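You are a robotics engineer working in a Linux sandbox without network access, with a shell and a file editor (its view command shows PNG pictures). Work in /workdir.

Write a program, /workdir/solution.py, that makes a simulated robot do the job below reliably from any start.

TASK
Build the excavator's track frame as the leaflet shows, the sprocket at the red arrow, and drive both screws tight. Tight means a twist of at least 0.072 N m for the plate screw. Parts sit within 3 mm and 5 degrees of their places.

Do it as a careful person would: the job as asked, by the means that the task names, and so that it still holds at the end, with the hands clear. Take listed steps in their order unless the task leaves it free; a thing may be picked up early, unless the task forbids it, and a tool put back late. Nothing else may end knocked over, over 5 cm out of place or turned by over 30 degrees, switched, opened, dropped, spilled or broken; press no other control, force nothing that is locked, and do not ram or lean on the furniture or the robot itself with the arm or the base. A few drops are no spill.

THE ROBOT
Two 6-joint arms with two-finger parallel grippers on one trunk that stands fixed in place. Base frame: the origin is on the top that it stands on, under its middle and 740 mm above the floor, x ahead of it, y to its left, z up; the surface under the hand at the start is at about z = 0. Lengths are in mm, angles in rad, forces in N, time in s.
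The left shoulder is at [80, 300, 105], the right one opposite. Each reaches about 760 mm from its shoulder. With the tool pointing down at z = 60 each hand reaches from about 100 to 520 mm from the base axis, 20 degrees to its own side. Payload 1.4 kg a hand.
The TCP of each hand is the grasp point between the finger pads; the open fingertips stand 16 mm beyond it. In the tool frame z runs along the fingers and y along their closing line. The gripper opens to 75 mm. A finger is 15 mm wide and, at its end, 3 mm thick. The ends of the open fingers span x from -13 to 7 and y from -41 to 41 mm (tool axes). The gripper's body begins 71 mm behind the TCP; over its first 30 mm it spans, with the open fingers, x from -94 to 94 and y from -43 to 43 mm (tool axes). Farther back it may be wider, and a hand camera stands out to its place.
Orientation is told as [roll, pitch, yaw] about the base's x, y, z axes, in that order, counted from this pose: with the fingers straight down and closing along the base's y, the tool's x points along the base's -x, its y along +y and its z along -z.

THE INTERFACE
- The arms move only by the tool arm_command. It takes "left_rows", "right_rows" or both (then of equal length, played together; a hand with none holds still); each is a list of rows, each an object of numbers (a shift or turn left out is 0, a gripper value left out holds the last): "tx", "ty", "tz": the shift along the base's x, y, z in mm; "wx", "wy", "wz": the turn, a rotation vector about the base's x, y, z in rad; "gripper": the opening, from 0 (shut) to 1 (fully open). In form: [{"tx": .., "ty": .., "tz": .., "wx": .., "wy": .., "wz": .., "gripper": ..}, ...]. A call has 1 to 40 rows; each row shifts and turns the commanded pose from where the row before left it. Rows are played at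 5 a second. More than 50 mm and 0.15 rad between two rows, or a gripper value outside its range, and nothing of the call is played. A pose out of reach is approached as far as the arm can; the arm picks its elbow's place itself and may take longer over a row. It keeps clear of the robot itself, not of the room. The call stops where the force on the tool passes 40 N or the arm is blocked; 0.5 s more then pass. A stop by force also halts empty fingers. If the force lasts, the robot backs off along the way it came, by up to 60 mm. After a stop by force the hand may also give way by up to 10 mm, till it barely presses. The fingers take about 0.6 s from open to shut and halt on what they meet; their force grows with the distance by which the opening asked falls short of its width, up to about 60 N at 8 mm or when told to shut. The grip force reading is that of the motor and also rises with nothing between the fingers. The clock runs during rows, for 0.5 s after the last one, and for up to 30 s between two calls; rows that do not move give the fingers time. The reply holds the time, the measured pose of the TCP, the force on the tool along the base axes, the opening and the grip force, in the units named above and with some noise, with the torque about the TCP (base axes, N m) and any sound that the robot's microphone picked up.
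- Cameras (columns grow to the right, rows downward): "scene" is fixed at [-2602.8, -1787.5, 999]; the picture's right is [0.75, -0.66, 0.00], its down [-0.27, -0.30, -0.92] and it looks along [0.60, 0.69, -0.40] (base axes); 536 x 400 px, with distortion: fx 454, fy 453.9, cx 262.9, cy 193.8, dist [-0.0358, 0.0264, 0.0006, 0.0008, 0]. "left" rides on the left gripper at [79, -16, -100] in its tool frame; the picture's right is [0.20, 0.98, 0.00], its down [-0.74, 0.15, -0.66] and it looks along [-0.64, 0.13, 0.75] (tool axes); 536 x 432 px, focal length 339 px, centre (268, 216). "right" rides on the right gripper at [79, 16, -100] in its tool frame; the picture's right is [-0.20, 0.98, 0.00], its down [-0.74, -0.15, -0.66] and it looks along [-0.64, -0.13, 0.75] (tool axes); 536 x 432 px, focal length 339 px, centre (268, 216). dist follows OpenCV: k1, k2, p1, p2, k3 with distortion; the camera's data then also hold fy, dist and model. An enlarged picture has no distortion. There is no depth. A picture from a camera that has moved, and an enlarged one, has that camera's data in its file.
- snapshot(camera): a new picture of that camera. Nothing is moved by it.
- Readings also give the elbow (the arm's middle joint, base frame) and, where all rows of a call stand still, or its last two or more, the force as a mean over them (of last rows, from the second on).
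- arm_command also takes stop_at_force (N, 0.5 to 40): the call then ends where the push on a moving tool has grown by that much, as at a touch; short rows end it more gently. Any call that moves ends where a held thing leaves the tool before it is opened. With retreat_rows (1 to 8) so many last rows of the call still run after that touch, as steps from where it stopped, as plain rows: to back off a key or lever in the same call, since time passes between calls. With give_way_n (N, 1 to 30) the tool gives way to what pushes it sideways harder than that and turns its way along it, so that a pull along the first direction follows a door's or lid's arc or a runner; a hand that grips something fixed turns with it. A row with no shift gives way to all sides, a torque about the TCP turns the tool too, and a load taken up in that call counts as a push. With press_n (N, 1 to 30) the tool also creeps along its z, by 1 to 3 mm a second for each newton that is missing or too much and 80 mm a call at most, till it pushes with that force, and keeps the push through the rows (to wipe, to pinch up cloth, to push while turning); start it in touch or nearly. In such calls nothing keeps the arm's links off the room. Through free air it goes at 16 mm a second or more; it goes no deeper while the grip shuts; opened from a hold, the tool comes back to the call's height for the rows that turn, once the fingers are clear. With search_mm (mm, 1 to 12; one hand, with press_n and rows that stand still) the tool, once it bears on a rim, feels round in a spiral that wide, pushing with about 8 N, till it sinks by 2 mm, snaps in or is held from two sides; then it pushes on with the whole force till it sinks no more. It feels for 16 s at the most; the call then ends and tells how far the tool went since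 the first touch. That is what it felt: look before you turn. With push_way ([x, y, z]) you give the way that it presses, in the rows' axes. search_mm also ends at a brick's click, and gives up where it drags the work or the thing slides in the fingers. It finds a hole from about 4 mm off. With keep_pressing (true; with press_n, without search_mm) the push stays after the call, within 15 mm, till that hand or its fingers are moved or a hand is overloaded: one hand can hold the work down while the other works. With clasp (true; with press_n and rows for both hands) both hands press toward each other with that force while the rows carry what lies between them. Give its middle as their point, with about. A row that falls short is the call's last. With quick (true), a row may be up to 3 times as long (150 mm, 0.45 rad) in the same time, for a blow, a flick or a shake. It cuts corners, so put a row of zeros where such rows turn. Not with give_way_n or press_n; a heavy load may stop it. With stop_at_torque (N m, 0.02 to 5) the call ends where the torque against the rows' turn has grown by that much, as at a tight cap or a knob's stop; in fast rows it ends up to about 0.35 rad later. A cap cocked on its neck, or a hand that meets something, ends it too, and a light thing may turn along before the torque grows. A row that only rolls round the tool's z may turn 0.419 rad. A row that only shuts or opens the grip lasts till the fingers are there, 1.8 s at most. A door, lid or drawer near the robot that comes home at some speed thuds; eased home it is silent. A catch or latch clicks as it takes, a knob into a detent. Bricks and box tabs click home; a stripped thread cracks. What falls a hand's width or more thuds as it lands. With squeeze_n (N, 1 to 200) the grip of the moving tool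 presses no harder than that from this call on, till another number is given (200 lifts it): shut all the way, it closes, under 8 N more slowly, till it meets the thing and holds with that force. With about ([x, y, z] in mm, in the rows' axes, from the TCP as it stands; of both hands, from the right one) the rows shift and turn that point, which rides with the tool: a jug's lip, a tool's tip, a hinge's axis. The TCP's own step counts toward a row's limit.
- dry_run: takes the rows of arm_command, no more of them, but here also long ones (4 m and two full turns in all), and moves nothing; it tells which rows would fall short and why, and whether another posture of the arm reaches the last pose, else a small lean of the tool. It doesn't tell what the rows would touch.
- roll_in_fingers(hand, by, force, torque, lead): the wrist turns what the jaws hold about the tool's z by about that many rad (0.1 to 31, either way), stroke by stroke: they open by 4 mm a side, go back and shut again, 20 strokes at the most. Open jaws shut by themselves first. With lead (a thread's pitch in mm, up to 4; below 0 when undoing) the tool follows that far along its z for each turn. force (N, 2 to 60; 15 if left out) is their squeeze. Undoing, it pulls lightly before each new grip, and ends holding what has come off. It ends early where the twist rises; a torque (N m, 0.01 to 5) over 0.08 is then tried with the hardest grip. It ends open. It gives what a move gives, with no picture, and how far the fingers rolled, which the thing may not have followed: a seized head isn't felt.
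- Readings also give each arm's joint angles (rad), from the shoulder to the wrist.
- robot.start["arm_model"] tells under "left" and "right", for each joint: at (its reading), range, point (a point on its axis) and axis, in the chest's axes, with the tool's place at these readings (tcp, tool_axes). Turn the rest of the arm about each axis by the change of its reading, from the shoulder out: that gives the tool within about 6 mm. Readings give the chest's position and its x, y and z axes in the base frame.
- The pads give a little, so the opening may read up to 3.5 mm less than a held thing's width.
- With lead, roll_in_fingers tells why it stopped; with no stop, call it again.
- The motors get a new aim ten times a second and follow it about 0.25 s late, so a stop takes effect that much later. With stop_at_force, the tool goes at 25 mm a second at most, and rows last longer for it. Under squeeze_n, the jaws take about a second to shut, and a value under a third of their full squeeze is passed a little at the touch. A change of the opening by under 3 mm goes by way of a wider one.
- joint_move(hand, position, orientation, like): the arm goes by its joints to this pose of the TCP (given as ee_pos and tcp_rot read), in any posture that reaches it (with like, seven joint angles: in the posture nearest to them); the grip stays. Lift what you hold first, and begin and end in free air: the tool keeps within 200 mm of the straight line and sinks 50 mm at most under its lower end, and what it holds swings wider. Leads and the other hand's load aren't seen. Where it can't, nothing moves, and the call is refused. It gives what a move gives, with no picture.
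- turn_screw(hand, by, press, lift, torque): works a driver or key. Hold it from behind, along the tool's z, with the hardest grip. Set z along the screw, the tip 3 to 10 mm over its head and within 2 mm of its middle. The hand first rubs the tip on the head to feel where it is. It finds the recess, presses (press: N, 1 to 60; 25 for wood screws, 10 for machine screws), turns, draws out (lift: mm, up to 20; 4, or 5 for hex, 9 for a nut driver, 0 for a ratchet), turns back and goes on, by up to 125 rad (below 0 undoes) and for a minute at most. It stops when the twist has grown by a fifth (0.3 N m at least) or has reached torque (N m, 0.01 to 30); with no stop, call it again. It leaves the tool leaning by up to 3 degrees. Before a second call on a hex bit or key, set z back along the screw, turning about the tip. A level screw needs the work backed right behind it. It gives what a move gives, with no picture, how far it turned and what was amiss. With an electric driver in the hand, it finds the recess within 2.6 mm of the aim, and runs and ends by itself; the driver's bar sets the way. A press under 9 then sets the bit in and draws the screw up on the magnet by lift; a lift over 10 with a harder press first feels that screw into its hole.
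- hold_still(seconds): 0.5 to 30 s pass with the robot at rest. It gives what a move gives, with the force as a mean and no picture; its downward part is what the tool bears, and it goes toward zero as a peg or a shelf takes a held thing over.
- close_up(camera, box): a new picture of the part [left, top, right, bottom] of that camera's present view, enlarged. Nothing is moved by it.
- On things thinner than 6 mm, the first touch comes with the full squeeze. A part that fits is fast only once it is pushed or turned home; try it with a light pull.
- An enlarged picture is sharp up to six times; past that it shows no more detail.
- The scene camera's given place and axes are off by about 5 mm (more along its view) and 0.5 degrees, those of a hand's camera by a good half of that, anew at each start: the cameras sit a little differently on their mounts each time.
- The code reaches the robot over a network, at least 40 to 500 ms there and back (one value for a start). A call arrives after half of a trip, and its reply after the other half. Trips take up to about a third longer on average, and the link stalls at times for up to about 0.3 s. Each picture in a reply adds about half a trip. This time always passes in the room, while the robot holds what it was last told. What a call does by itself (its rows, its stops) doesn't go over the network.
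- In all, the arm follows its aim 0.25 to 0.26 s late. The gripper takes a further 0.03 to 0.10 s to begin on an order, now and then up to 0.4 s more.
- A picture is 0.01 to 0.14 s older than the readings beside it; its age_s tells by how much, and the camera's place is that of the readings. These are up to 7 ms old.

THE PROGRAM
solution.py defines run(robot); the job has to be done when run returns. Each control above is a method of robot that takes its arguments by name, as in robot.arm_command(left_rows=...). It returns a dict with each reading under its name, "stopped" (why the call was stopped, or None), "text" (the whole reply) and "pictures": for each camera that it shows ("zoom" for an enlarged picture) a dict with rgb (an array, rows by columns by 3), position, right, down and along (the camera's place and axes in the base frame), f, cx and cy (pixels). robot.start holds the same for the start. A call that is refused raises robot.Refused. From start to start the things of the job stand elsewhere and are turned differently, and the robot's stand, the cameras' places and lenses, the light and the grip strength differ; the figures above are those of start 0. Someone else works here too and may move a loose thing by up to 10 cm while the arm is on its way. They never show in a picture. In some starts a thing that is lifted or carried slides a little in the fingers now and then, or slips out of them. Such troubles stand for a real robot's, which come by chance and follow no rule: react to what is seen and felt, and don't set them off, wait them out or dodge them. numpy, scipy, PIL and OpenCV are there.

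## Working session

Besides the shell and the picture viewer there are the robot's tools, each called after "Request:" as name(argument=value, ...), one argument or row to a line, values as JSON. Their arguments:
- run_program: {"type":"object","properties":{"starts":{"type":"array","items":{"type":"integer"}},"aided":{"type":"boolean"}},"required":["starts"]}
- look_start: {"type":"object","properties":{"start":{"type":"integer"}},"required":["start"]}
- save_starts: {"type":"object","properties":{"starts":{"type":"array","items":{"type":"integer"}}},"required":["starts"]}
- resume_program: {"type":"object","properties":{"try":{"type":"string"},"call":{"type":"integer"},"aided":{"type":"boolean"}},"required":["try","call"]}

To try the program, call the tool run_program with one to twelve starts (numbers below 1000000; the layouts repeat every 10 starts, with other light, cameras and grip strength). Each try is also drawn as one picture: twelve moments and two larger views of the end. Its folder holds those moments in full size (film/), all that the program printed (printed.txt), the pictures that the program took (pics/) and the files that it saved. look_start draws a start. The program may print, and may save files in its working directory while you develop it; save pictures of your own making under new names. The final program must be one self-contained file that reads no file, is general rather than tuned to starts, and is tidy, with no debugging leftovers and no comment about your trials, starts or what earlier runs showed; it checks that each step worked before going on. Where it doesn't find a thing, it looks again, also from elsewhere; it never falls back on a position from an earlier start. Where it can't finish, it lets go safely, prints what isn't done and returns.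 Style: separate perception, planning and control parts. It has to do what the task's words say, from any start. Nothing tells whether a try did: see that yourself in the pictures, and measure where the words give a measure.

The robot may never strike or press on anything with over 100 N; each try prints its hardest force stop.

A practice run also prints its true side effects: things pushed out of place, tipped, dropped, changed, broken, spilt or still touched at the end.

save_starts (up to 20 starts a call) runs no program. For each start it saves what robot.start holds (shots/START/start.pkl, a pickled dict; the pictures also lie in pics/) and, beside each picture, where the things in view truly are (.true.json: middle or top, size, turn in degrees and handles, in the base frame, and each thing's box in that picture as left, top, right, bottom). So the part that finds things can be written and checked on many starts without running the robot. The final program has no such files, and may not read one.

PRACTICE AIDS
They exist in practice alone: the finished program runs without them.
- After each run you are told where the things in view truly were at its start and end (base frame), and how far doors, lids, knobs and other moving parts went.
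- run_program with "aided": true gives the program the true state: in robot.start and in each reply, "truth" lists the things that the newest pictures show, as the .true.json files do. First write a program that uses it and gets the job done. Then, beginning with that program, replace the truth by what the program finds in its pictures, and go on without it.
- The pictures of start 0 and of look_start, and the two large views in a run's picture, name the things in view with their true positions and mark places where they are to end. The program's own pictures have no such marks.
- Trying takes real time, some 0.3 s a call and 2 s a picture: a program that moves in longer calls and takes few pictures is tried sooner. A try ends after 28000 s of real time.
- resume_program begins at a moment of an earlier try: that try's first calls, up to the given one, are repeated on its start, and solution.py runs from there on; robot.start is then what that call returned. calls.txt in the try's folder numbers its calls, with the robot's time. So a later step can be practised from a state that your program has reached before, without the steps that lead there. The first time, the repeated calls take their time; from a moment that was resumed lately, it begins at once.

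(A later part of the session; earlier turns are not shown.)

```bash
cd /workdir; cat src/d_fit.py src/e_scene.py
```

```text
from b_shapes import *
from c_arm import *
# ======================================================================================================
# Perception: fitting the known shapes to pictures
# ======================================================================================================

PICTURE_SIZE = np.array([536, 432])


class View:
    """A picture from a hand's camera, with what is needed to tell where that camera really was."""

    def __init__(self, picture, arm, q, opening):
        self.rgb = picture["rgb"]
        self.f = picture["f"]
        self.centre = np.array([picture["cx"], picture["cy"]]) - 0.5
        self.arm, self.opening = arm, opening
        self.posture = arm.posture(q)
        self.reading = read_camera(picture) @ inverse(arm.given_mount)
        lab = cv2.cvtColor(self.rgb.astype(np.float32) / 255, cv2.COLOR_RGB2Lab) * np.float32([1, 1.3, 1.3])
        self.lab = cv2.GaussianBlur(lab, (0, 0), 0.7)
        self.gripper = gripper_solids(round(opening))
        self.update()

    def update(self):
        """Places the camera by the arm's present calibration."""
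        self.tool = self.arm.real(self.posture, self.reading)
        self.camera = self.tool @ self.arm.camera_on_tool
        self.eye = self.camera[:3, 3]

    def pixels(self, points):
        local = (np.asarray(points, float) - self.eye) @ self.camera[:3, :3]
        return local[..., :2] / np.maximum(local[..., 2:], 1.0) * self.f + self.centre

    def rays(self, pixels):
        flat = (np.asarray(pixels, float) - self.centre) / self.f
        return unit(np.concatenate([flat, np.ones_like(flat[..., :1])], -1) @ self.camera[:3, :3].T)

    def on_level(self, pixels, z):
        rays = self.rays(pixels)
        return self.eye + rays * (z - self.eye[2]) / np.minimum(rays[..., 2:], -1e-3)

    def in_picture(self, pixels, border=3):
        return np.all((pixels > border) & (pixels < np.array(self.rgb.shape[1::-1]) - 1 - border), -1)

    def in_sight(self, points, others=(), margin=0.7):
        """Which points lie in the picture, hidden neither by the gripper nor by the other (shape, pose) things."""
        seen = self.in_picture(self.pixels(points))
        for solids, place in [(self.gripper, self.tool)] + [(shape.solids, place) for shape, place in others]:
            back = inverse(place)
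            seen &= unhidden(apply(back, points), apply(back, self.eye), solids, margin)
        return seen

    def outline(self, shape, place, others=()):
        """The shape's edge points as seen here: their places in the room and the picture, and their normals."""
        edges = shape.edges(apply(inverse(place), self.eye))
        points, tangents = apply(place, edges[:, :3]), edges[:, 3:] @ place[:3, :3].T
        if shape is not FINGERTIPS:
            seen = self.in_sight(points, others)
            points, tangents = points[seen], tangents[seen]
        pixels = self.pixels(points)
        return points, pixels, unit(self.pixels(points + 0.1 * tangents) - pixels)[:, ::-1] * (1, -1)

    def edge_peaks(self, pixels, normals, reach):
        """Along each normal: the offsets of the colour steps, and their strengths."""
        offsets = np.arange(-reach - 2, reach + 3)
        tangents = normals[:, ::-1] * (1, -1)
        grid = (pixels[:, None, None] + normals[:, None, None] * offsets[:, None, None]
                + tangents[:, None, None] * np.array([-1.3, 0, 1.3])[:, None])
        colours = cv2.remap(self.lab, grid.reshape(len(pixels), -1, 2).astype(np.float32), None, cv2.INTER_LINEAR,
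                            borderMode=cv2.BORDER_REPLICATE).reshape(len(pixels), len(offsets), 3, 3).mean(2)
        slope = np.linalg.norm(colours[:, 2:] - colours[:, :-2], axis=2) / 2
        before, at, after = slope[:, :-2], slope[:, 1:-1], slope[:, 2:]
        peak = (at >= before) & (at > after) & (at > 0.6)
        between = (before - after) / np.minimum(2 * (before - 2 * at + after), -1e-9)
        return offsets[2:-2] + np.where(peak, between, 0), np.where(peak, at, 0)

    @cached_property
    def edge_field(self):
        """Edge strength and direction at each pixel, as the two parts of a doubled angle."""
        lab = cv2.GaussianBlur(self.lab, (0, 0), 0.8)
        gx, gy = cv2.Sobel(lab, -1, 1, 0) / 8, cv2.Sobel(lab, -1, 0, 1) / 8
        xx, yy, xy = (gx * gx).sum(2), (gy * gy).sum(2), (gx * gy).sum(2)
        gain = 1 / (xx + yy + 1.5 ** 2)
        return [cv2.GaussianBlur(part * gain, (0, 0), 1.0) for part in (xx - yy, 2 * xy)]

    def match(self, pixels, normals, reach):
        """How well these edge points meet the picture's edges at each shift of up to reach pixels."""
        size = 2 * reach + 1
        pixels = pixels.round().astype(int)
        corner = pixels.min(0)
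        span = pixels.max(0) - corner + 1
        total = np.zeros((size, size), np.float32)
        weights = (normals[:, 0] ** 2 - normals[:, 1] ** 2, 2 * normals[:, 0] * normals[:, 1])
        for part, weight in zip(self.edge_field, weights):
            kernel = np.zeros(span[::-1], np.float32)
            np.add.at(kernel, tuple((pixels - corner).T[::-1]), weight)
            window = cv2.warpAffine(part, np.float32([[1, 0, reach - corner[0]], [0, 1, reach - corner[1]]]),
                                    tuple(int(n) for n in span + size - 1), flags=cv2.INTER_NEAREST)
            total += cv2.matchTemplate(window, kernel, cv2.TM_CCORR)
        return total / len(pixels)


@dataclass
class Fit:
    pose: np.ndarray
    share: float = 0.0
    count: int = 0
    information: np.ndarray = None

    @property
    def good(self):
        return self.share > 0.55 and self.count > 20


def search(view, shape, guess, reach, turns=(0.0,), scales=(1.0,), others=(), level=False):
    """The pose within reach (mm) of the guess at which the shape's edges best meet the picture's.

    The guess is swung about the camera, or with level it slides over the table; it is tried at each turn about
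    the line of sight (the upright, with level) and at each scale.
    """
    points = view.outline(shape, guess, others)[0]
    if len(points) < 10:
        return guess, 0.0
    middle = points.mean(0)
    sight = middle - view.eye
    reach = int(np.ceil(reach * view.f / norm(sight)))
    best = (guess, -1.0)
    for angle, scale in itertools.product(turns, scales):
        centre = view.eye + sight / scale
        tried = shifted(turned_about(middle, turn((UP if level else unit(sight)) * angle)) @ guess, centre - middle)
        points, pixels, normals = view.outline(shape, tried, others)
        if len(points) < 10:
            continue
        scores = view.match(pixels, normals, reach)
        row, column = np.unravel_index(scores.argmax(), scores.shape)
        if scores[row, column] > best[1]:
            pixel = view.pixels(centre) + (column - reach, row - reach)
            move = (pose(view.on_level(pixel, centre[2]) - centre) if level
                    else turned_about(view.eye, turn_between(unit(sight), view.rays(pixel))))
            best = (move @ tried, float(scores[row, column]))
    return best


def refine(views, shape, guess, spread, others=(), widths=(4, 2.5, 1.5, 1, 0.8), expected=None):
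    """Draws the shape's edges onto those in the pictures.

    spread tells how far (shifts and turns along the room's axes) the pose may lie from the expected one.
    """
    expected = guess if expected is None else expected
    prior = np.diag(1 / np.square(spread)) if np.ndim(spread) == 1 else np.linalg.inv(spread)
    place = guess
    for width in widths:
        rows, misses, strengths = [], [], []
        for view in views:
            points, pixels, normals = view.outline(shape, place, others)
            if not len(points):
                continue
            offsets, strength = view.edge_peaks(pixels, normals, int(2.5 * width) + 1)
            liking = np.sqrt(np.minimum(strength, 10)) * np.exp(-offsets ** 2 / (2 * (1.5 * width) ** 2))
            chosen = np.arange(len(points)), liking.argmax(1)
            local = (points - view.eye) @ view.camera[:3, :3]
            pull = np.column_stack([normals, -(normals * local[:, :2]).sum(1) / local[:, 2]])
            pull = (pull * view.f / local[:, 2:]) @ view.camera[:3, :3].T
            rows.append(np.hstack([pull, np.cross(points - place[:3, 3], pull)]))
            misses.append(offsets[chosen])
            strengths.append(strength[chosen])
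        if not rows:
            return Fit(guess, information=prior)
        jacobian, miss, strength = np.vstack(rows), np.concatenate(misses), np.concatenate(strengths)
        away, step = difference(place, expected), np.zeros(6)
        for _ in range(5):
            weight = np.minimum(strength, 3) / 3 / (1 + ((miss - jacobian @ step) / (0.7 * width + 0.3)) ** 2) ** 2
            information = jacobian.T @ (jacobian * weight[:, None])
            step = np.linalg.solve(information + prior, jacobian.T @ (weight * miss) - prior @ away)
        place = nudged(place, step)
    met = (np.abs(miss - jacobian @ step) < 1.2) & (strength > 0)
    return Fit(place, float(met.mean()), int(met.sum()), information)


def fit_sheet_freely(view, shape, guess, others=()):
    """The pose of the frame or the plate in a picture of an arm whose calibration can't be trusted yet."""
    spread = [20] * 3 + [0.1] * 3
    guess = search(view, shape, guess, 10 + 0.16 * norm(guess[:3, 3] - view.eye), np.radians(np.arange(-9, 10, 1.5)),
                   (0.9, 0.95, 1, 1.05, 1.1), others)[0]
    guess = refine([view], shape, guess, spread, others, (5, 3, 2, 1.2)).pose
    guess = search(view, shape, guess, 6, np.radians([-1, 0, 1]), (0.98, 1, 1.02), others)[0]
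    return refine([view], shape, guess, spread, others, (3, 2, 1.2, 0.8, 0.8))


def fit_lying(views, shape, guess, reach, turns, others=()):
    """The pose of a thing that rests level near the guess, searched in the first picture and refined in all."""
    guess = search(views[0], shape, guess, reach, turns, others=others, level=True)[0]
    return refine(views, shape, guess, [5, 5, 1.0, 0.006, 0.006, 0.1], others)


def fit_held(view, shape, guess, others=()):
    """The pose of a part between the fingers, where it may have slid or swung; a screw may also be cocked sideways."""
    ahead, across = view.tool[:3, 0], view.tool[:3, 1]
    cocks = (0, -0.2, 0.2) if shape is SCREW else (0,)
    spread = np.zeros((6, 6))
    spread[:3, :3] = 2.0 ** 2 * np.eye(3) - (2.0 ** 2 - (0.5 + 7 * max(cocks)) ** 2) * np.outer(across, across)
    spread[3:, 3:] = 0.02 ** 2 * np.eye(3) + sum(np.outer(axis, axis)
                                                 for axis in (0.04 * across, 0.4 * max(cocks) * ahead, guess[:3, 2]))
    best = None
    for swing, cock in itertools.product((0, -0.15, 0.15, -0.3, 0.3), cocks):
        swung = turned_about(apply(guess, UP * shape.height * 0.7), turn(across * swing + ahead * cock)) @ guess
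        found = search(view, shape, swung, 5, others=others)[0]
        fit = refine([view], shape, found, spread, others, (5, 3.5, 2.5, 1.5, 1, 0.8), pose(found[:3, 3], swung[:3, :3]))
        if best is None or fit.share > best.share + 0.03 + 0.3 * abs(swing):
            best = fit
        if best.share > 0.8:
            break
    return best


def fit_on_pin(view, shape, seat, heights, others=()):
    """The pose of a part on a pin or in a hole, where it may be stuck at about one of these heights over its seat."""
    fits = []
    for height in heights:
        guess = shifted(seat, height * UP)
        found = search(view, shape, guess, 2.5, shape.turns, others=others, level=True)[0]
        free = refine([view], shape, found, [1, 1, 3, 0.05, 0.05, 1], others).pose
        on_axis = pose(guess[:3, 3], found[:3, :3])
        fits.append(refine([view], shape, free, [0.4, 0.4, 3, 0.02, 0.02, 1], others, (1.2, 0.8, 0.8), on_axis))
        if fits[-1].share > 0.8:
            break
    return max(fits, key=lambda fit: fit.share)


def camera_mount(view):
    """The camera's pose on the tool, as a picture of the open fingertips shows it."""
    guess = search(view, FINGERTIPS, view.tool, 10, np.radians([-1, 0, 1]), np.arange(0.92, 1.09, 0.02))[0]
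    fit = refine([view], FINGERTIPS, guess, [10] * 3 + [0.006] * 3, widths=(2, 1.2, 0.8, 0.8))
    return shifted(view.arm.mount, FINGERTIP - apply(inverse(view.tool) @ fit.pose, FINGERTIP))


class Sighting:
    """A thing's pose relative to the camera of one picture, and how sure that is."""

    def __init__(self, view, thing, fit):
        self.view, self.thing = view, thing
        self.relative = inverse(view.camera) @ fit.pose
        centre, size = fit.pose[:3, 3], thing.shape.radius
        lever = np.eye(6)
        lever[:3, 3:] = np.cross(centre - apply(view.tool, (0, 0, -130)), np.eye(3)).T
        play = lever @ np.diag(np.square([0.25] * 3 + [0.002] * 3)) @ lever.T
        depth = np.r_[(centre - view.eye) * 0.15 / size, 0, 0, 0]
        lean = np.diag(np.square([0, 0, 0] + [0.4 / size] * 3))
        noise = np.linalg.inv(fit.information + 1e-4 * np.eye(6)) + play + np.outer(depth, depth) + lean
        self.whiten = np.linalg.inv(np.linalg.cholesky(noise))


def learn(arm, sightings, unmeasured):
    """Calibrates the arm by its sightings, and with it measures where the unmeasured things lie on their levels.

    Returns for each sighting how many standard deviations of it stay unexplained.
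    """
    count, level_moves = len(arm.errors), np.eye(6)[:, [0, 1, 5]]
    prior = np.diag(np.r_[1 / arm.ERROR_SPREAD ** 2, [1e-6] * 3 * len(unmeasured)])
    for attempt in range(7):
        normal, gradient, unexplained = prior.copy(), prior[:, :count] @ (arm.USUAL_ERRORS - arm.errors), []
        for sighting in sightings:
            view = sighting.view
            view.update()
            seen = view.camera @ sighting.relative
            miss = sighting.whiten @ difference(sighting.thing.pose, seen)
            jacobian = sighting.whiten @ np.hstack([arm.sensitivity(view.posture, view.tool, seen[:3, 3])]
                                                   + [-level_moves * (thing is sighting.thing) for thing in unmeasured])
            unexplained.append(norm(miss) / 6 ** 0.5)
            weight = 1 / (1 + (unexplained[-1] / 2.5) ** 2) if attempt > 1 else 1.0
            normal += weight * jacobian.T @ jacobian
            gradient += weight * jacobian.T @ miss
        step = np.linalg.solve(normal, gradient)
        arm.errors = arm.errors + step[:count]
        for thing, move in zip(unmeasured, step[count:].reshape(-1, 3)):
            thing.pose = nudged(thing.pose, level_moves @ move)
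    arm.certainty = np.linalg.inv(np.linalg.inv(normal)[:count, :count])
    return np.array(unexplained)
from d_fit import *
# ======================================================================================================
# Perception: what stands on the table
# ======================================================================================================

WORK_MIDDLE = np.array([150.0, -150.0, 0.0])
MAP_CELL = 4.0
MAP = np.dstack([*np.meshgrid(np.arange(-300, 900, MAP_CELL), np.arange(-900, 900, MAP_CELL)), np.zeros((450, 300))])


def disc(diameter):
    size = int(diameter) // 2 * 2 + 1
    return cv2.getStructuringElement(cv2.MORPH_ELLIPSE, (size, size))


def morph(mask, operation, diameter):
    return cv2.morphologyEx(mask.astype(np.uint8), operation, disc(diameter)) > 0


def log_colours(rgb):
    """Per pixel the logarithms of green, of red over green and of blue over green."""
    logs = np.log(cv2.GaussianBlur(rgb.astype(np.float32), (0, 0), 1.0) + 6)
    return np.dstack([logs[..., 1], logs[..., 0] - logs[..., 1], logs[..., 2] - logs[..., 1]])


def sample(view, image, points):
    """The image's values where the view shows these points; zero outside of it."""
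    pixels = view.pixels(points).astype(np.float32)
    values = cv2.remap(image.astype(np.float32), pixels.reshape(-1, pixels.shape[-2], 2), None, cv2.INTER_NEAREST)
    return values.reshape(pixels.shape[:-1] + image.shape[2:])


def covered(view, hulls, margin=0):
    """The pixels that these convex sets of points cover, and those up to margin pixels around them."""
    mask = np.zeros(view.rgb.shape[:2], np.uint8)
    for points in hulls:
        ahead = points[(points - view.eye) @ view.camera[:3, 2] > 20]
        if len(ahead) > 2:
            cv2.fillConvexPoly(mask, cv2.convexHull(view.pixels(ahead).round().astype(np.int32)), 1)
    return morph(mask, cv2.MORPH_DILATE, 2 * margin + 1)


def behind_gripper(view):
    return covered(view, [apply(view.tool, solid.corners) for solid in view.gripper], view.f / 60)


class TableColour:
    """The green of the table's top as one camera shows it."""

    def __init__(self, views):
        colours = np.vstack([log_colours(view.rgb)[~behind_gripper(view) & (view.rgb.max(2) < 250)][::7] for view in views])
        colours = colours[(colours[:, 1] + colours[:, 2] / 2 < 0) & (colours[:, 0] > np.median(colours[:, 0]) - 0.4)]
        counts, reds, blues = np.histogram2d(colours[:, 1], colours[:, 2], np.arange(-0.8, 0.6, 0.02))
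        row, column = np.unravel_index(cv2.GaussianBlur(counts, (0, 0), 1).argmax(), counts.shape)
        self.green = np.median(colours[np.linalg.norm(colours[:, 1:] - (reds[row], blues[column]), axis=1) < 0.05], 0)

    def relative(self, view):
        return log_colours(view.rgb) - self.green

    def table(self, view):
        light, red, blue = self.relative(view).transpose(2, 0, 1)
        washed_out = (view.rgb[..., 1] > 250) & (view.rgb[..., 2] > 200) & (self.green[0] > np.log(215))
        return (np.hypot(red, blue) < 0.09) & (light > -0.7) | washed_out

    def wooden(self, view):
        _, red, blue = self.relative(view).transpose(2, 0, 1)
        return (red > 0.15) & (blue < -0.12)

    def pale(self, view):
        """Paper, and the floor beyond the table's edge."""
        light, red, blue = self.relative(view).transpose(2, 0, 1)
        return (light > -0.25) & (red - blue < 0.4)


def find_sheets(view, colour):
    """Frame and side plate, found by their red arrows: (shape, fit) for each that the view shows."""
    relative, table, open_view = colour.relative(view), colour.table(view), ~behind_gripper(view)
    red = relative[..., 1] > np.where(relative[..., 2] > -0.25, 0.45, 0.7)
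    _, _, stats, centres = cv2.connectedComponentsWithStats(red.astype(np.uint8))
    inner, outer = sheet_rim(6) * (0.92, 0.7, 1), sheet_rim(6) * (1.1, 1.4, 1)
    found = []
    for area, centre in zip(stats[1:, cv2.CC_STAT_AREA], centres[1:]):
        area *= (norm(view.on_level(centre, 0) - view.eye) / view.f) ** 2
        if not 100 < area < 700:
            continue
        around = view.on_level(centre, 0) + circle_edge(0, 0, 0, 16, 12)[:, :3]
        yellow = np.median(sample(view, relative[..., 1] - relative[..., 2], around)) > 0.22
        shape, level, face = (PLATE, REST_LEVEL, PLATE_THICKNESS) if yellow else (FRAME, 0.0, SHEET)
        arrow = view.on_level(centre, level + face) - face * UP
        places = [flat_pose(*arrow[:2], yaw, level) @ pose((*-ARROW.mean(0), 0)) for yaw in np.radians(np.arange(0, 360, 3))]
        votes = np.where(table, 1.0, -1.0) * open_view
        inside, outside = (sample(view, votes, np.array([apply(place, ring) for place in places])).mean(1)
                           for ring in (inner, outer))
        best = np.argmax(outside - inside)
        if outside[best] > 0.15 and inside[best] < -0.4:
            fit = fit_sheet_freely(view, shape, places[best])
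            if fit.share > 0.6 and fit.count > 80:
                found.append((shape, fit))
    return found


def bulky(mask, scale):
    """What of a mask (scale: mm a pixel) belongs to things far larger than the loose parts."""
    inner = cv2.distanceTransform(mask.astype(np.uint8), cv2.DIST_L2, 3) * scale > 36
    return mask & (cv2.distanceTransform((~inner).astype(np.uint8), cv2.DIST_L2, 3) * scale < 56)


@dataclass
class Overview:
    """A picture from high above the table, with its camera's table colour and the robot's parts that stand in it."""
    view: View
    colour: TableColour
    robot: list

    def open_to_view(self):
        return ~behind_gripper(self.view) & ~covered(self.view, self.robot, 3)

    def odd_pixels(self, sheets):
        """What differs from the bare table around it, and belongs neither to these hulls nor to anything bulky."""
        view, scale = self.view, self.view.eye[2] / self.view.f
        known = covered(view, sheets, 3 / scale) | ~self.open_to_view()
        table = self.colour.table(view)
        weight = (morph(table, cv2.MORPH_ERODE, 4 / scale) & ~known).astype(np.float32)
        weighted = np.dstack([view.lab * weight[..., None], weight])
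        ground = cv2.GaussianBlur(weighted, (0, 0), 5 / scale) + 0.02 * cv2.blur(weighted, (int(80 / scale),) * 2)
        odd = np.linalg.norm(view.lab - ground[..., :3] / (ground[..., 3:] + 1e-6), axis=2) > 9
        large = morph(bulky(~morph(table, cv2.MORPH_OPEN, 5 / scale) & ~known, scale), cv2.MORPH_DILATE, 6 / scale)
        return morph(odd, cv2.MORPH_CLOSE, 4 / scale) & ~known & ~large


def thickest_spot(view, odd):
    """The middle of the thickest patch of odd pixels and that patch, or None where only specks are left."""
    scale = view.eye[2] / view.f
    depth = cv2.distanceTransform(odd.astype(np.uint8), cv2.DIST_L2, 3) * scale
    row, column = np.unravel_index(depth.argmax(), depth.shape)
    if depth[row, column] < 1.7:
        return None
    rows, columns = np.indices(odd.shape)
    labels = cv2.connectedComponents(odd.astype(np.uint8))[1]
    patch = (labels == labels[row, column]) & (np.hypot(rows - row, columns - column) * scale < 45)
    return np.array([columns[patch].mean(), rows[patch].mean()]), patch


def fit_part(view, shape, pixel, reach, lying=False, level=0.0):
    """The best pose of a part that stands or lies within reach (mm) of what the view shows at that pixel."""
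    rest = shifted(shape.lying if lying else pose(), level * UP)
    middle = apply(rest, UP * shape.height / 2)
    guess = shifted(rest, view.on_level(pixel, middle[2]) - middle)
    return fit_lying([view], shape, guess, reach, np.radians(np.arange(0, 360, 12)) if lying else shape.turns)


def identify(view, colour, pixel, reach):
    """The part that an enlarged picture shows near that pixel, on the table or in the screw block; or None."""
    def located(shape, lying):
        fit = fit_part(view, shape, pixel, reach, lying)
        if fit.share < 0.62 or fit.count < 25:
            return None
        hull, scale = Thing(shape, fit.pose).hull, norm(fit.pose[:3, 3] - view.eye) / view.f
        around = covered(view, [hull], 5 / scale) & ~covered(view, [hull], 1.5 / scale)
        if colour.table(view)[around].mean() > 0.4:
            return shape, fit
        if shape is SCREW and not lying and colour.pale(view)[around].mean() < 0.3:
            return shape, fit_part(view, shape, view.pixels(hull.mean(0)), 4, level=BLOCK_LEVEL)
        return None

    for lying in (False, True):
        found = list(filter(None, (located(shape, lying) for shape in PARTS if shape.rests_on or not lying)))
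        if found:
            shape, fit = max(found, key=lambda item: item[1].count * item[1].share ** 2)
            return Thing(shape, fit.pose)
    return None


class TableMap:
    """Where the table has been seen bare, where the air has been seen through at a screwdriver's height, and the rest."""

    def __init__(self):
        self.bare, self.airy = np.zeros((2, *MAP.shape[:2]), bool)
        self.times_seen, self.times_pale = np.zeros((2, *MAP.shape[:2]))

    def add(self, overview):
        view, colour, clear = overview.view, overview.colour, overview.open_to_view()
        table = colour.table(view)
        self.bare |= sample(view, clear & morph(table, cv2.MORPH_OPEN, view.f / 100), MAP) > 0
        low = morph(clear & morph(table | colour.wooden(view), cv2.MORPH_CLOSE, view.f / 80), cv2.MORPH_ERODE, view.f / 40)
        self.airy |= sample(view, low, np.array([MAP + level * UP for level in (115, 140, 165)])).any(0)
        self.times_seen += sample(view, clear, MAP)
        self.times_pale += sample(view, clear & colour.pale(view), MAP)

    @staticmethod
    def at(cells, points):
        index = ((np.asarray(points)[..., :2] - MAP[0, 0, :2]) / MAP_CELL).round().astype(int)
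        index = np.clip(index, 0, np.array(cells.shape[::-1]) - 1)
        return cells[index[..., 1], index[..., 0]]

    def clutter(self, known):
        """Upright columns (x, y, radius, top) that fill what stands on the table apart from the known hulls.

        Small things are low; bulky ones are as tall as the tool block or its drivers or, if pale, slope like the leaflet.
        """
        free = np.zeros(self.bare.shape, np.uint8)
        for hull in known:
            cv2.fillConvexPoly(free, cv2.convexHull(((hull - MAP[0, 0])[:, :2] / MAP_CELL).round().astype(np.int32)), 1)
        free = self.bare | morph(free, cv2.MORPH_DILATE, 24 / MAP_CELL)
        unseen, paleness = self.times_seen == 0, self.times_pale / np.maximum(self.times_seen, 1)
        taken = morph(~unseen & ~free, cv2.MORPH_OPEN, 3)
        pale = cv2.blur(paleness * taken, (21, 21)) > 0.3 * cv2.blur(1.0 * taken, (21, 21))
        tall, sloping = bulky(taken, MAP_CELL) & ~pale, bulky(taken | unseen, MAP_CELL) & taken & pale
        drivers = tall & morph(tall & ~self.airy, cv2.MORPH_DILATE, 3)
        points = MAP[::3, ::3][(taken | unseen)[::3, ::3]]
        toward_robot = points[:, None] - unit(points - WORK_MIDDLE)[:, None] * np.arange(0, 200, MAP_CELL)[:, None]
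        behind_edge = np.cumsum(self.at(free, toward_robot), axis=1) == 0
        on_slope = (self.at(sloping, toward_robot) & behind_edge).any(1) & ~behind_edge[:, -1]
        tops = np.select([self.at(drivers, points), self.at(tall, points), on_slope, self.at(taken & ~sloping, points)],
                         [230, 72, 1.4 * MAP_CELL * behind_edge.sum(1), 19])
        return np.column_stack([points[:, :2], np.full(len(points), 8.0), tops])[tops > 0]
```

```bash
cd /workdir; cat src/f_plan.py
```

```text
from e_scene import *
# ======================================================================================================
# Planning: room for the arm, its ways, its grasps and the places to look from
# ======================================================================================================

TRAVEL_LEVEL = 75.0
ROOMY, REACH = 35.0, 680.0
BEST_MERIT, FAIR_MERIT, POOR_MERIT, LEAST_MERIT = 21.0, 6.0, -8.0, -22.0
TILT_COST, RELAY_COST = 14.0, 5.0
LEEWAYS = (1.0, 6.0, 12.0)
TILTS = (0, 0.15, -0.15, 0.3, -0.3, 0.45, -0.45, 0.6, -0.6, 0.75)
TILTS_AT_FALLEN = (0.7, 0.6, 0.8)
COARSE_TILTS = (0, 0.3, -0.3, 0.6, -0.6)
SIDES = np.radians(np.arange(-120, 121, 15))
PLATE_OPENING, SCREW_OPENING = 72.0, 17.0
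FOLDED = np.array([0.0, -0.3, 1.5, 1.48, np.pi / 2, 0.0])
TUCKED = np.array([0.0, -0.36, 2.19, 1.31, np.pi / 2, 0.0])
PARKED = FOLDED + (-0.8, 0, 0, 0, 0, 0)
NEAR_OVERLOOKS = [np.array([azimuth, -0.3, 1.5, 1.48, 0.965, 1.9]) for azimuth in (-1.6, -1.05, -0.5, 0.05, 0.55, 1.0)]
FAR_OVERLOOKS = ([np.array([azimuth, -0.3, 1.5, 1.1, 0.965, 1.9]) for azimuth in (0.3, -0.3, -0.9)]
                 + [np.array([azimuth, -0.3, 1.5, 1.48, 2.18, -1.9]) for azimuth in (-0.9, -0.3, 0.3)])
MAST = [(0, 0, 50, 105)] + [(0.35 * (130 - top), 0, 26, top) for top in range(160, 640, 60)]
ARM_BASE = np.array([(0, 0, 45, 130)] + [(0, y, 41, 55) for y in np.linspace(-62, 62, 9)])
FINGER_BALLS = np.array([(-3.5, 1.7, 14, 2), (3, 1.7, 14, 2), (-13, 2.3, 6, 2.5), (-4, 2.3, 6, 2.5), (3, 2.3, 6, 2.5),
                         (-20, 4, -8, 4), (-8, 4, -8, 4), (2, 4, -8, 4), (-24, 8, -24, 9), (-3, 8, -24, 9),
                         (-32, 12, -42, 13), (-7, 12, -42, 13)] + [(x, 12, -62, 14) for x in (-7, -29, -50, -71)])
BODY_BALLS = np.array([(x, y, -81, 16) for x in (-6, -28, -50, -72) for y in (-30, 0, 30)]
                      + [(-68, 0, -100, 20), (-43, 0, -110, 33), (-43, 0, -140, 33), (-43, 0, -170, 36),
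                         (10, 5, -125, 14), (35, 9, -121, 14), (60, 13, -117, 14), (85, 16, -110, 20)], float)
LINK_BALLS = [(1, 0.6, 32), (2, 0, 40), (2, 0.25, 32), (2, 0.5, 32), (2, 0.75, 32), (3, 0, 40), (4, 0, 38)]


def finger_balls(opening):
    return np.vstack([(FINGER_BALLS + (0, opening / 2, 0, 0)) * (1, side, 1, 1) for side in (-1, 1)])


def placed_balls(place, balls):
    return np.column_stack([apply(place, balls[:, :3]), balls[:, 3]])


def balls_at(points, radius):
    return np.column_stack([points, np.full(len(points), radius)])


def arm_balls(arm, q, opening, load=()):
    """Balls (x, y, z, radius) that fill the fingers, the load (given in the tool's frame), the hand and the arm."""
    reading, points, _ = arm.forward(q + arm.errors[arm.OFFSET])
    base = arm.base_error()
    body = BODY_BALLS * (1, np.sign(arm.given_mount[1, 3]), 1, 1)
    hand = np.vstack([finger_balls(opening), np.reshape(load, (-1, 4)), body])
    links = [(*apply(base, points[i] + part * (points[i + 1] - points[i])), radius) for i, part, radius in LINK_BALLS]
    return np.vstack([placed_balls(base @ reading, hand), links])


def load_balls(shape, held):
    """Balls that fill what the hand holds, in the tool's frame."""
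    if shape is PLATE:
        return balls_at(apply(held, sheet_rim(25) + 2 * UP), 3.0)
    return [(*apply(held, UP * shape.height / 2), min(np.hypot(shape.radius, shape.height / 2), 20))]


def robot_hulls(postures):
    """Convex sets of points that cover the mast and, for each (arm, q), that arm up to its wrist."""
    cube = Convex.box(*[(-40, 40)] * 3).corners
    hulls = [Cylinder(58, 0, 110).hull] + [Cylinder(34, top - 65, top, x, y).hull for x, y, _, top in MAST[1:6]]
    for arm, q in postures:
        joints = arm.forward(q)[1]
        hulls += [Convex.box((-44, 44), (-110, 110), (0, 8)).corners + arm.base, Cylinder(48, 0, 140).hull + arm.base,
                  np.vstack([cube + joints[1], cube + joints[2]])]
    return hulls


def gap_to(balls, columns):
    """The least gap between the balls and upright columns (x, y, radius, top), up to 80 mm."""
    low, high = balls[:, :2].min(0) - 200, balls[:, :2].max(0) + 200
    columns = columns[np.all((columns[:, :2] > low) & (columns[:, :2] < high), axis=1)]
    across = np.hypot(balls[:, :1] - columns[:, 0], balls[:, 1:2] - columns[:, 1]) - columns[:, 2]
    above = balls[:, 2:3] - columns[:, 3]
    gaps = np.where((across > 0) & (above > 0), np.hypot(across, above), np.maximum(across, above)) - balls[:, 3:]
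    return float(gaps.min(initial=80))


def clearance(balls, columns):
    """The least gap between the balls and the columns or, behind the fingers, the table."""
    large = balls[balls[:, 3] > 12]
    return float((large[:, 2] - large[:, 3]).min(initial=gap_to(balls, columns)))


def body_columns(arm):
    """The mast and the place of the other arm."""
    return np.array(MAST + [(arm.base[0], -arm.base[1], 115, 400)])


def leeway(arm, postures):
    """How far (mm) the tool may stray before the robot stops it for its own body's sake; it is asked where that is near."""
    for q in postures:
        balls = arm_balls(arm, q, 0)
        if arm.radius(balls[0]) < 270 or gap_to(balls, body_columns(arm)) < 45:
            return arm.leeway(postures[0], postures[-1])
    return LEEWAYS[-1]


def keeps_clear(arm, postures):
    return leeway(arm, postures) >= LEEWAYS[1]


def plan_ways(arm, start, goal, opening, columns, load=()):
    """Lists of joint readings that lead to the goal clear of the columns: the plain and roomy ones first."""
    def room(q):
        """The fingers' place and the arm's gap to other things."""
        balls = arm_balls(arm, q, opening, load)
        return *balls[0, :3], min(clearance(balls, columns), (balls[:, 2] - balls[:, 3]).min() - 15)

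    def drawn(q, posture, part):
        return q + part * (posture - q) * (0, 1, 1, 1, 1, 0)

    ways = [[], [drawn((start + goal) / 2, FOLDED, 0.4)]]
    ways += [[drawn(start, posture, part), drawn(goal, posture, part)]
             for posture, part in ((FOLDED, 0.25), (FOLDED, 0.5), (FOLDED, 1), (TUCKED, 0.5), (TUCKED, 1))]
    ways += [[drawn(q, posture, part) for q in (start, np.r_[azimuth, goal[1:5], roll], goal)]
             for posture, part in ((FOLDED, 0.4), (FOLDED, 1), (TUCKED, 1))
             for azimuth, roll in ((start[0], goal[5]), (goal[0], start[5]), (start[0], 0), (goal[0], 0))]
    ways += [[drawn(start, first, 1), drawn(q, first, 1), drawn(q, second, 1), drawn(goal, second, 1)]
             for first, second, q in ((FOLDED, TUCKED, np.r_[1.0, goal[1:]]), (TUCKED, FOLDED, np.r_[1.0, start[1:]]))]
    ends, cramped = np.array([room(start), room(goal)]), []
    for way in (way + [goal] for way in ways):
        rooms = np.array([room(q) for a, b in zip([start] + way, way)
                          for q in np.linspace(a, b, int(np.abs(b - a).max() / 0.06) + 3)[1:-1]])
        from_ends = np.linalg.norm(rooms[:, None, :3] - ends[:, :3], axis=2)
        wanted = (ends[:, 3] - 0.3 * np.abs(ends[:, 3]) + 0.15 * from_ends).min(1, initial=ROOMY)
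        if (spare := (rooms[:, 3] - wanted).min()) > 0:
            yield way
        elif rooms[:, 3].min() > ends[:, 3].min(initial=6) - 4:
            cramped.append((spare, way))
    yield from (way for _, way in sorted(cramped, key=lambda item: -item[0]))


@dataclass
class Grasp:
    """A pose and opening of the tool at a thing, the joint readings above and at it, its gap to others, and its merit."""
    tool: np.ndarray
    opening: float
    postures: list
    gap: float
    merit: float


def tips_at(point, rotation):
    return pose(np.asarray(point) - rotation @ FINGERTIP, rotation)


def raised_to(tool, level):
    """The tool's pose straight above, with the fingertips at that level."""
    return shifted(tool, (level - apply(tool, FINGERTIP)[2]) * UP)


def above(arm, tool):
    """The joint readings straight above that pose, at the travel level or as near to it as the arm reaches."""
    postures = (arm.solve(raised_to(tool, TRAVEL_LEVEL - less)) for less in range(0, 35, 4))
    return next((q for q in postures if q is not None), None)


def judge_grasp(arm, tool, opening, columns, lift=TRAVEL_LEVEL):
    """The grasp with its merit, or None where the arm can't come straight down to it from the lift level."""
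    low = arm.solve(tool)
    high = None if low is None else arm.solve(raised_to(tool, lift), low)
    if high is None:
        return None
    gap = min(clearance(arm_balls(arm, low + part * (high - low), opening), columns) for part in (0, 0.3, 1))
    slack = min(np.minimum(q - arm.low, arm.high - q).min() for q in (low, high))
    merit = (2 * min(gap, 6) + 0.5 * min(gap, 15) - TILT_COST * (np.pi - lean_of(tool)) - 1.2 * abs(low[5])
             + 10 * min(slack, 0.15) - 12 * sum(np.abs(low - q).max() < 0.3 for q in arm.failed))
    return Grasp(tool, opening, [high, low], gap, merit) if gap > -3 else None


def best_of(options):
    return max(filter(None, options), key=lambda option: option.merit, default=None)


def best_grasp(arm, grasps):
    """The best of these grasps once the leeway that the robot leaves them is counted in, or None."""
    best = None
    for grasp in sorted(filter(None, grasps), key=lambda grasp: -grasp.merit):
        if best and best.merit >= grasp.merit:
            break
        if room := leeway(arm, grasp.postures):
            grasp.merit -= np.interp(room, LEEWAYS, (35, 7, 0))
            best = best_of([best, grasp])
    return best


def plan_grasp(arm, point, tilt, opening, columns):
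    """The best grasp at that tilt with the fingertips at that point, or None."""
    tools = [tips_at(point, hand_rotation(arm.azimuth(point) + side, tilt)) for side in SIDES]
    return best_grasp(arm, [judge_grasp(arm, tool, opening, columns) for tool in tools])


def pick_opening(shape):
    return shape.grip_width + 14


def release_opening(shape):
    return shape.grip_width + 8


def upright_tilt(held):
    """The tilt of the hand at which a part that it holds so stands upright."""
    return float(np.arctan2(-held[0, 2], -held[2, 2]))


def grip_pose(thing, rotation):
    """Where the tool, turned so, takes hold of a standing or a fallen part."""
    shape = thing.shape
    if not thing.lies:
        return tips_at(apply(thing.pose, UP * shape.grip_level), rotation)
    centre = apply(thing.pose, UP * (13.4 if shape is SCREW else shape.height / 2))
    tool = pose(centre - rotation @ (-2.0 * rotation[2, 0], 0, 13), rotation)
    return shifted(tool, max(0.0, 0.8 - apply(tool, [(5, 0, 16), (-5.5, 0, 16), (-15, 0, 6)])[:, 2].min()) * UP)


def top_heading(part):
    """The direction in which the top of a fallen part points."""
    return float(np.arctan2(part[1, 2], part[0, 2]))


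def plan_pick(arm, thing, tilt, columns):
    """The best grasp that picks a part up, or None; at a fallen part a positive tilt swings the tips toward its foot."""
    opening = pick_opening(thing.shape)
    if not thing.lies:
        return plan_grasp(arm, apply(thing.pose, UP * thing.shape.grip_level), tilt, opening, columns)
    rotations = hand_rotation(top_heading(thing.pose), -tilt), hand_rotation(top_heading(thing.pose) + np.pi, tilt)
    return best_grasp(arm, [judge_grasp(arm, grip_pose(thing, rotation), opening, columns) for rotation in rotations])


def plan_put(arm, load, foot, columns, lean=0.0):
    """The best grasp that sets the load with its foot at that point, upright to within lean, or None."""
    tilt = upright_tilt(load.pose)
    tilt -= np.clip(tilt, -lean, lean)
    if abs(tilt) > 0.85:
        return None
    return plan_grasp(arm, foot + load.shape.grip_level * UP, tilt, release_opening(load.shape), columns)


def rating(*merits):
    """The merit of several grasps in a row, in which the worst counts most."""
    return (min(merits) + float(np.mean(merits))) / 2


@dataclass
class Transfer:
    """How an arm takes a part from one place to another."""
    pick: Grasp
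    put: Grasp

    @property
    def merit(self):
        return rating(self.pick.merit, self.put.merit)


def plan_transfer(arm, thing, foot, columns_there, columns_here, lean=0.0):
    """How the arm picks the part up and sets it with its foot at that point, upright to within lean; or None."""
    best = None
    for tilt in TILTS_AT_FALLEN if thing.lies else TILTS:
        if best and best.merit > BEST_MERIT - TILT_COST * abs(tilt):
            break
        pick = plan_pick(arm, thing, tilt, columns_there)
        put = pick and plan_put(arm, Thing(thing.shape, inverse(pick.tool) @ thing.pose), foot, columns_here, lean)
        best = best_of([best, put and Transfer(pick, put)])
    return best


def plan_turning(arm, thing, spot, columns):
    """How the arm lays a fallen part at that spot, turned so that it can be stood up from there; or None."""
    picks = list(filter(None, (plan_pick(arm, thing, tilt, columns) for tilt in COARSE_TILTS)))
    best = None
    for angle in np.radians(np.arange(0, 360, 30)) if picks else ():
        move = shifted(turned_about(thing.middle, turn(UP * angle)), (spot - thing.middle) * (1, 1, 0))
        onward = plan_pick(arm, Thing(thing.shape, move @ thing.pose), TILTS_AT_FALLEN[0], columns)
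        for pick in picks if onward else ():
            if put := best_grasp(arm, [judge_grasp(arm, move @ pick.tool, release_opening(thing.shape), columns)]):
                put.merit = min(put.merit, onward.merit)
                best = best_of([best, Transfer(pick, put)])
    return best


def shoving_ways(thing, columns):
    """The best few free shifts over the table that bring a part to where it has clearly more room."""
    def room(way):
        return sum(gap_to(balls_at([foot + way + level * UP], 0.0), columns) for level in (5, 100))

    def tightest(way):
        return gap_to(balls_at(np.linspace(foot, foot + way, 8) + 5 * UP, thing.column[2]), columns)

    foot = thing.middle * (1, 1, 0)
    ways = [length * heading(angle) for length in (35, 60) for angle in np.radians(np.arange(0, 360, 15))]
    return sorted((way for way in ways if tightest(way) > min(3, tightest(0) - 1) and room(way) > room(0) + 15), key=room)[-14:]


def plan_shove(arm, thing, columns):
    """How the arm's fingertips push a part over the table to where it has more room, or None."""
    radius, shoves = thing.column[2], []
    for way, side, tilt in itertools.product(shoving_ways(thing, columns), SIDES, COARSE_TILTS):
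        tool = tips_at((*thing.middle[:2], 4.5), hand_rotation(arm.azimuth(thing.middle) + side, tilt))
        for back in np.arange(radius, radius + 24, 1.5):
            behind = shifted(tool, -back * unit(way))
            if gap_to(placed_balls(behind, finger_balls(radius)), np.array([thing.column])) > 3:
                ends = [judge_grasp(arm, shifted(behind, part * way), radius, columns) for part in (0, 1.1)]
                if all(ends):
                    ends[0].merit += 0.1 * norm(way) - 0.6 * (back - radius)
                    shoves.append(Transfer(*ends))
                break
    shoves.sort(key=lambda shove: -shove.merit)
    return next((shove for shove in shoves if all(keeps_clear(arm, end.postures) for end in (shove.pick, shove.put))), None)


def plan_plate_hold(arm, plate, seat, columns):
    """The tool's pose on the side plate in which the arm can both lift it and lay it on its seat, or None."""
    options = []
    for along, end, tilt in itertools.product((0, -46, 46), (0, np.pi), (0, 0.15, -0.15, 0.3, -0.3)):
        edges = apply(plate, [(along, side * PLATE_WIDTH / 2, 0) for side in (-1, 1)])
        tips = (*edges.mean(0)[:2], max(edges[:, 2].min() - 2, 1) + 5 * abs(tilt))
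        hold = inverse(plate) @ tips_at(tips, hand_rotation(yaw_of(plate) + end, tilt))
        pair = [judge_grasp(arm, place @ hold, PLATE_OPENING, columns, place[2, 3] + 30) for place in (plate, seat)]
        if all(pair):
            options.append((sum(grasp.merit for grasp in pair) - 0.4 * abs(along), hold, pair))
    options.sort(key=lambda option: -option[0])
    return next((hold for _, hold, pair in options if all(keeps_clear(arm, grasp.postures) for grasp in pair)), None)


def plan_stroke(arm, point, columns):
    """The first and the last yaw of the longest clockwise turn of the upright hand about this point, up to 3.3 rad."""
    def free(yaw):
        grasp = judge_grasp(arm, tips_at(point, hand_rotation(yaw)), SCREW_OPENING, columns, point[2] + 18)
        return bool(grasp) and grasp.gap > -1 and keeps_clear(arm, grasp.postures)

    yaws = arm.azimuth(point) + 0.15 * np.arange(13, -14, -1)
    longest = max((list(run) for is_free, run in itertools.groupby(yaws, free) if is_free), key=len, default=[0.0])
    spare = max(0, len(longest) - 22) // 2
    return longest[spare], longest[-1 - spare]


def aimed_at(arm, point, rotation, distance, rise=0.3):
    """The tool's pose that has the point at that distance, in the part of the picture that the fingers leave free."""
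    camera = pose(rotation=rotation) @ arm.mount
    return pose(point - camera[:3, 3] - distance * unit(camera[:3, 2] - rise * camera[:3, 1]), rotation)


def plan_views(arm, points, columns, margin, distances=(170, 230, 320), lowest=TRAVEL_LEVEL):
    """Joint readings from which the camera looks at one of the points with room to spare, from many sides."""
    views = []
    turns = itertools.product(np.radians([0, -35, 35, -70, 70, -105, 105]), (0, 0.25, 0.5, -0.3), (0, -0.45, 0.45))
    for index, ((yaw, tilt, roll), distance) in enumerate(itertools.product(turns, distances)):
        point = points[index % len(points)]
        rotation = hand_rotation(arm.azimuth(point) + yaw, tilt) @ turn((roll, 0, 0))
        tool = aimed_at(arm, point, rotation, distance)
        q = arm.solve(tool, margin=0.06) if apply(tool, FINGERTIP)[2] > lowest else None
        if q is not None and clearance(arm_balls(arm, q, 0), columns) > margin:
            eye = apply(tool, arm.mount[:3, 3])
            if clearance(balls_at(np.linspace(point, eye, 12)[3:], 20.0), columns) > -10:
                views.append((q, point))
    return views


def most_telling(arm, views, work, count):
    """The few of these (q, point) views of one thing that best pin the tool down in the working postures."""
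    size = len(arm.errors)

    def lesson(q, point):
        tool = arm.real_at(q)
        distance = norm(apply(tool, arm.mount[:3, 3]) - point)
        rows = np.hstack([arm.sensitivity(arm.posture(q), tool, point), -np.eye(6)[:, [0, 1, 5]]])
        rows /= np.r_[[0.003 * distance] * 3, [0.005] * 3][:, None]
        return rows.T @ rows

    def concern(q):
        tool = arm.real_at(q)
        rows = arm.sensitivity(arm.posture(q), tool, tool[:3, 3])[2:5] * np.array([[1], [150], [150]])
        return np.pad(rows.T @ rows, (0, 3))

    lessons, concerns = [lesson(*view) for view in views], sum(concern(q) for q in work)
    certainty, chosen = np.pad(arm.certainty, (0, 3)) + 1e-6 * np.eye(size + 3), []
    left = set(range(len(views)))
    while left and len(chosen) < count:
        best = min(left, key=lambda i: np.trace(np.linalg.solve(certainty + lessons[i], concerns)))
        left.remove(best)
        if keeps_clear(arm, [views[best][0]]):
            certainty = certainty + lessons[best]
            chosen.append(views[best])
    return sorted(chosen, key=lambda view: view[0][5])


def working_postures(arm):
    """A spread of the postures in which the arm picks things up."""
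    tools = [tips_at(arm.base + radius * heading(azimuth) + 10 * UP, hand_rotation(azimuth + yaw, tilt))
             for azimuth in arm.sense * np.array([-0.6, 0.3, 1.2])
             for radius, tilt in ((170, 0), (300, 0), (420, 0), (500, 0.35)) for yaw in (-1, 0, 1)]
    return [q for q in map(arm.solve, tools) if q is not None]
```

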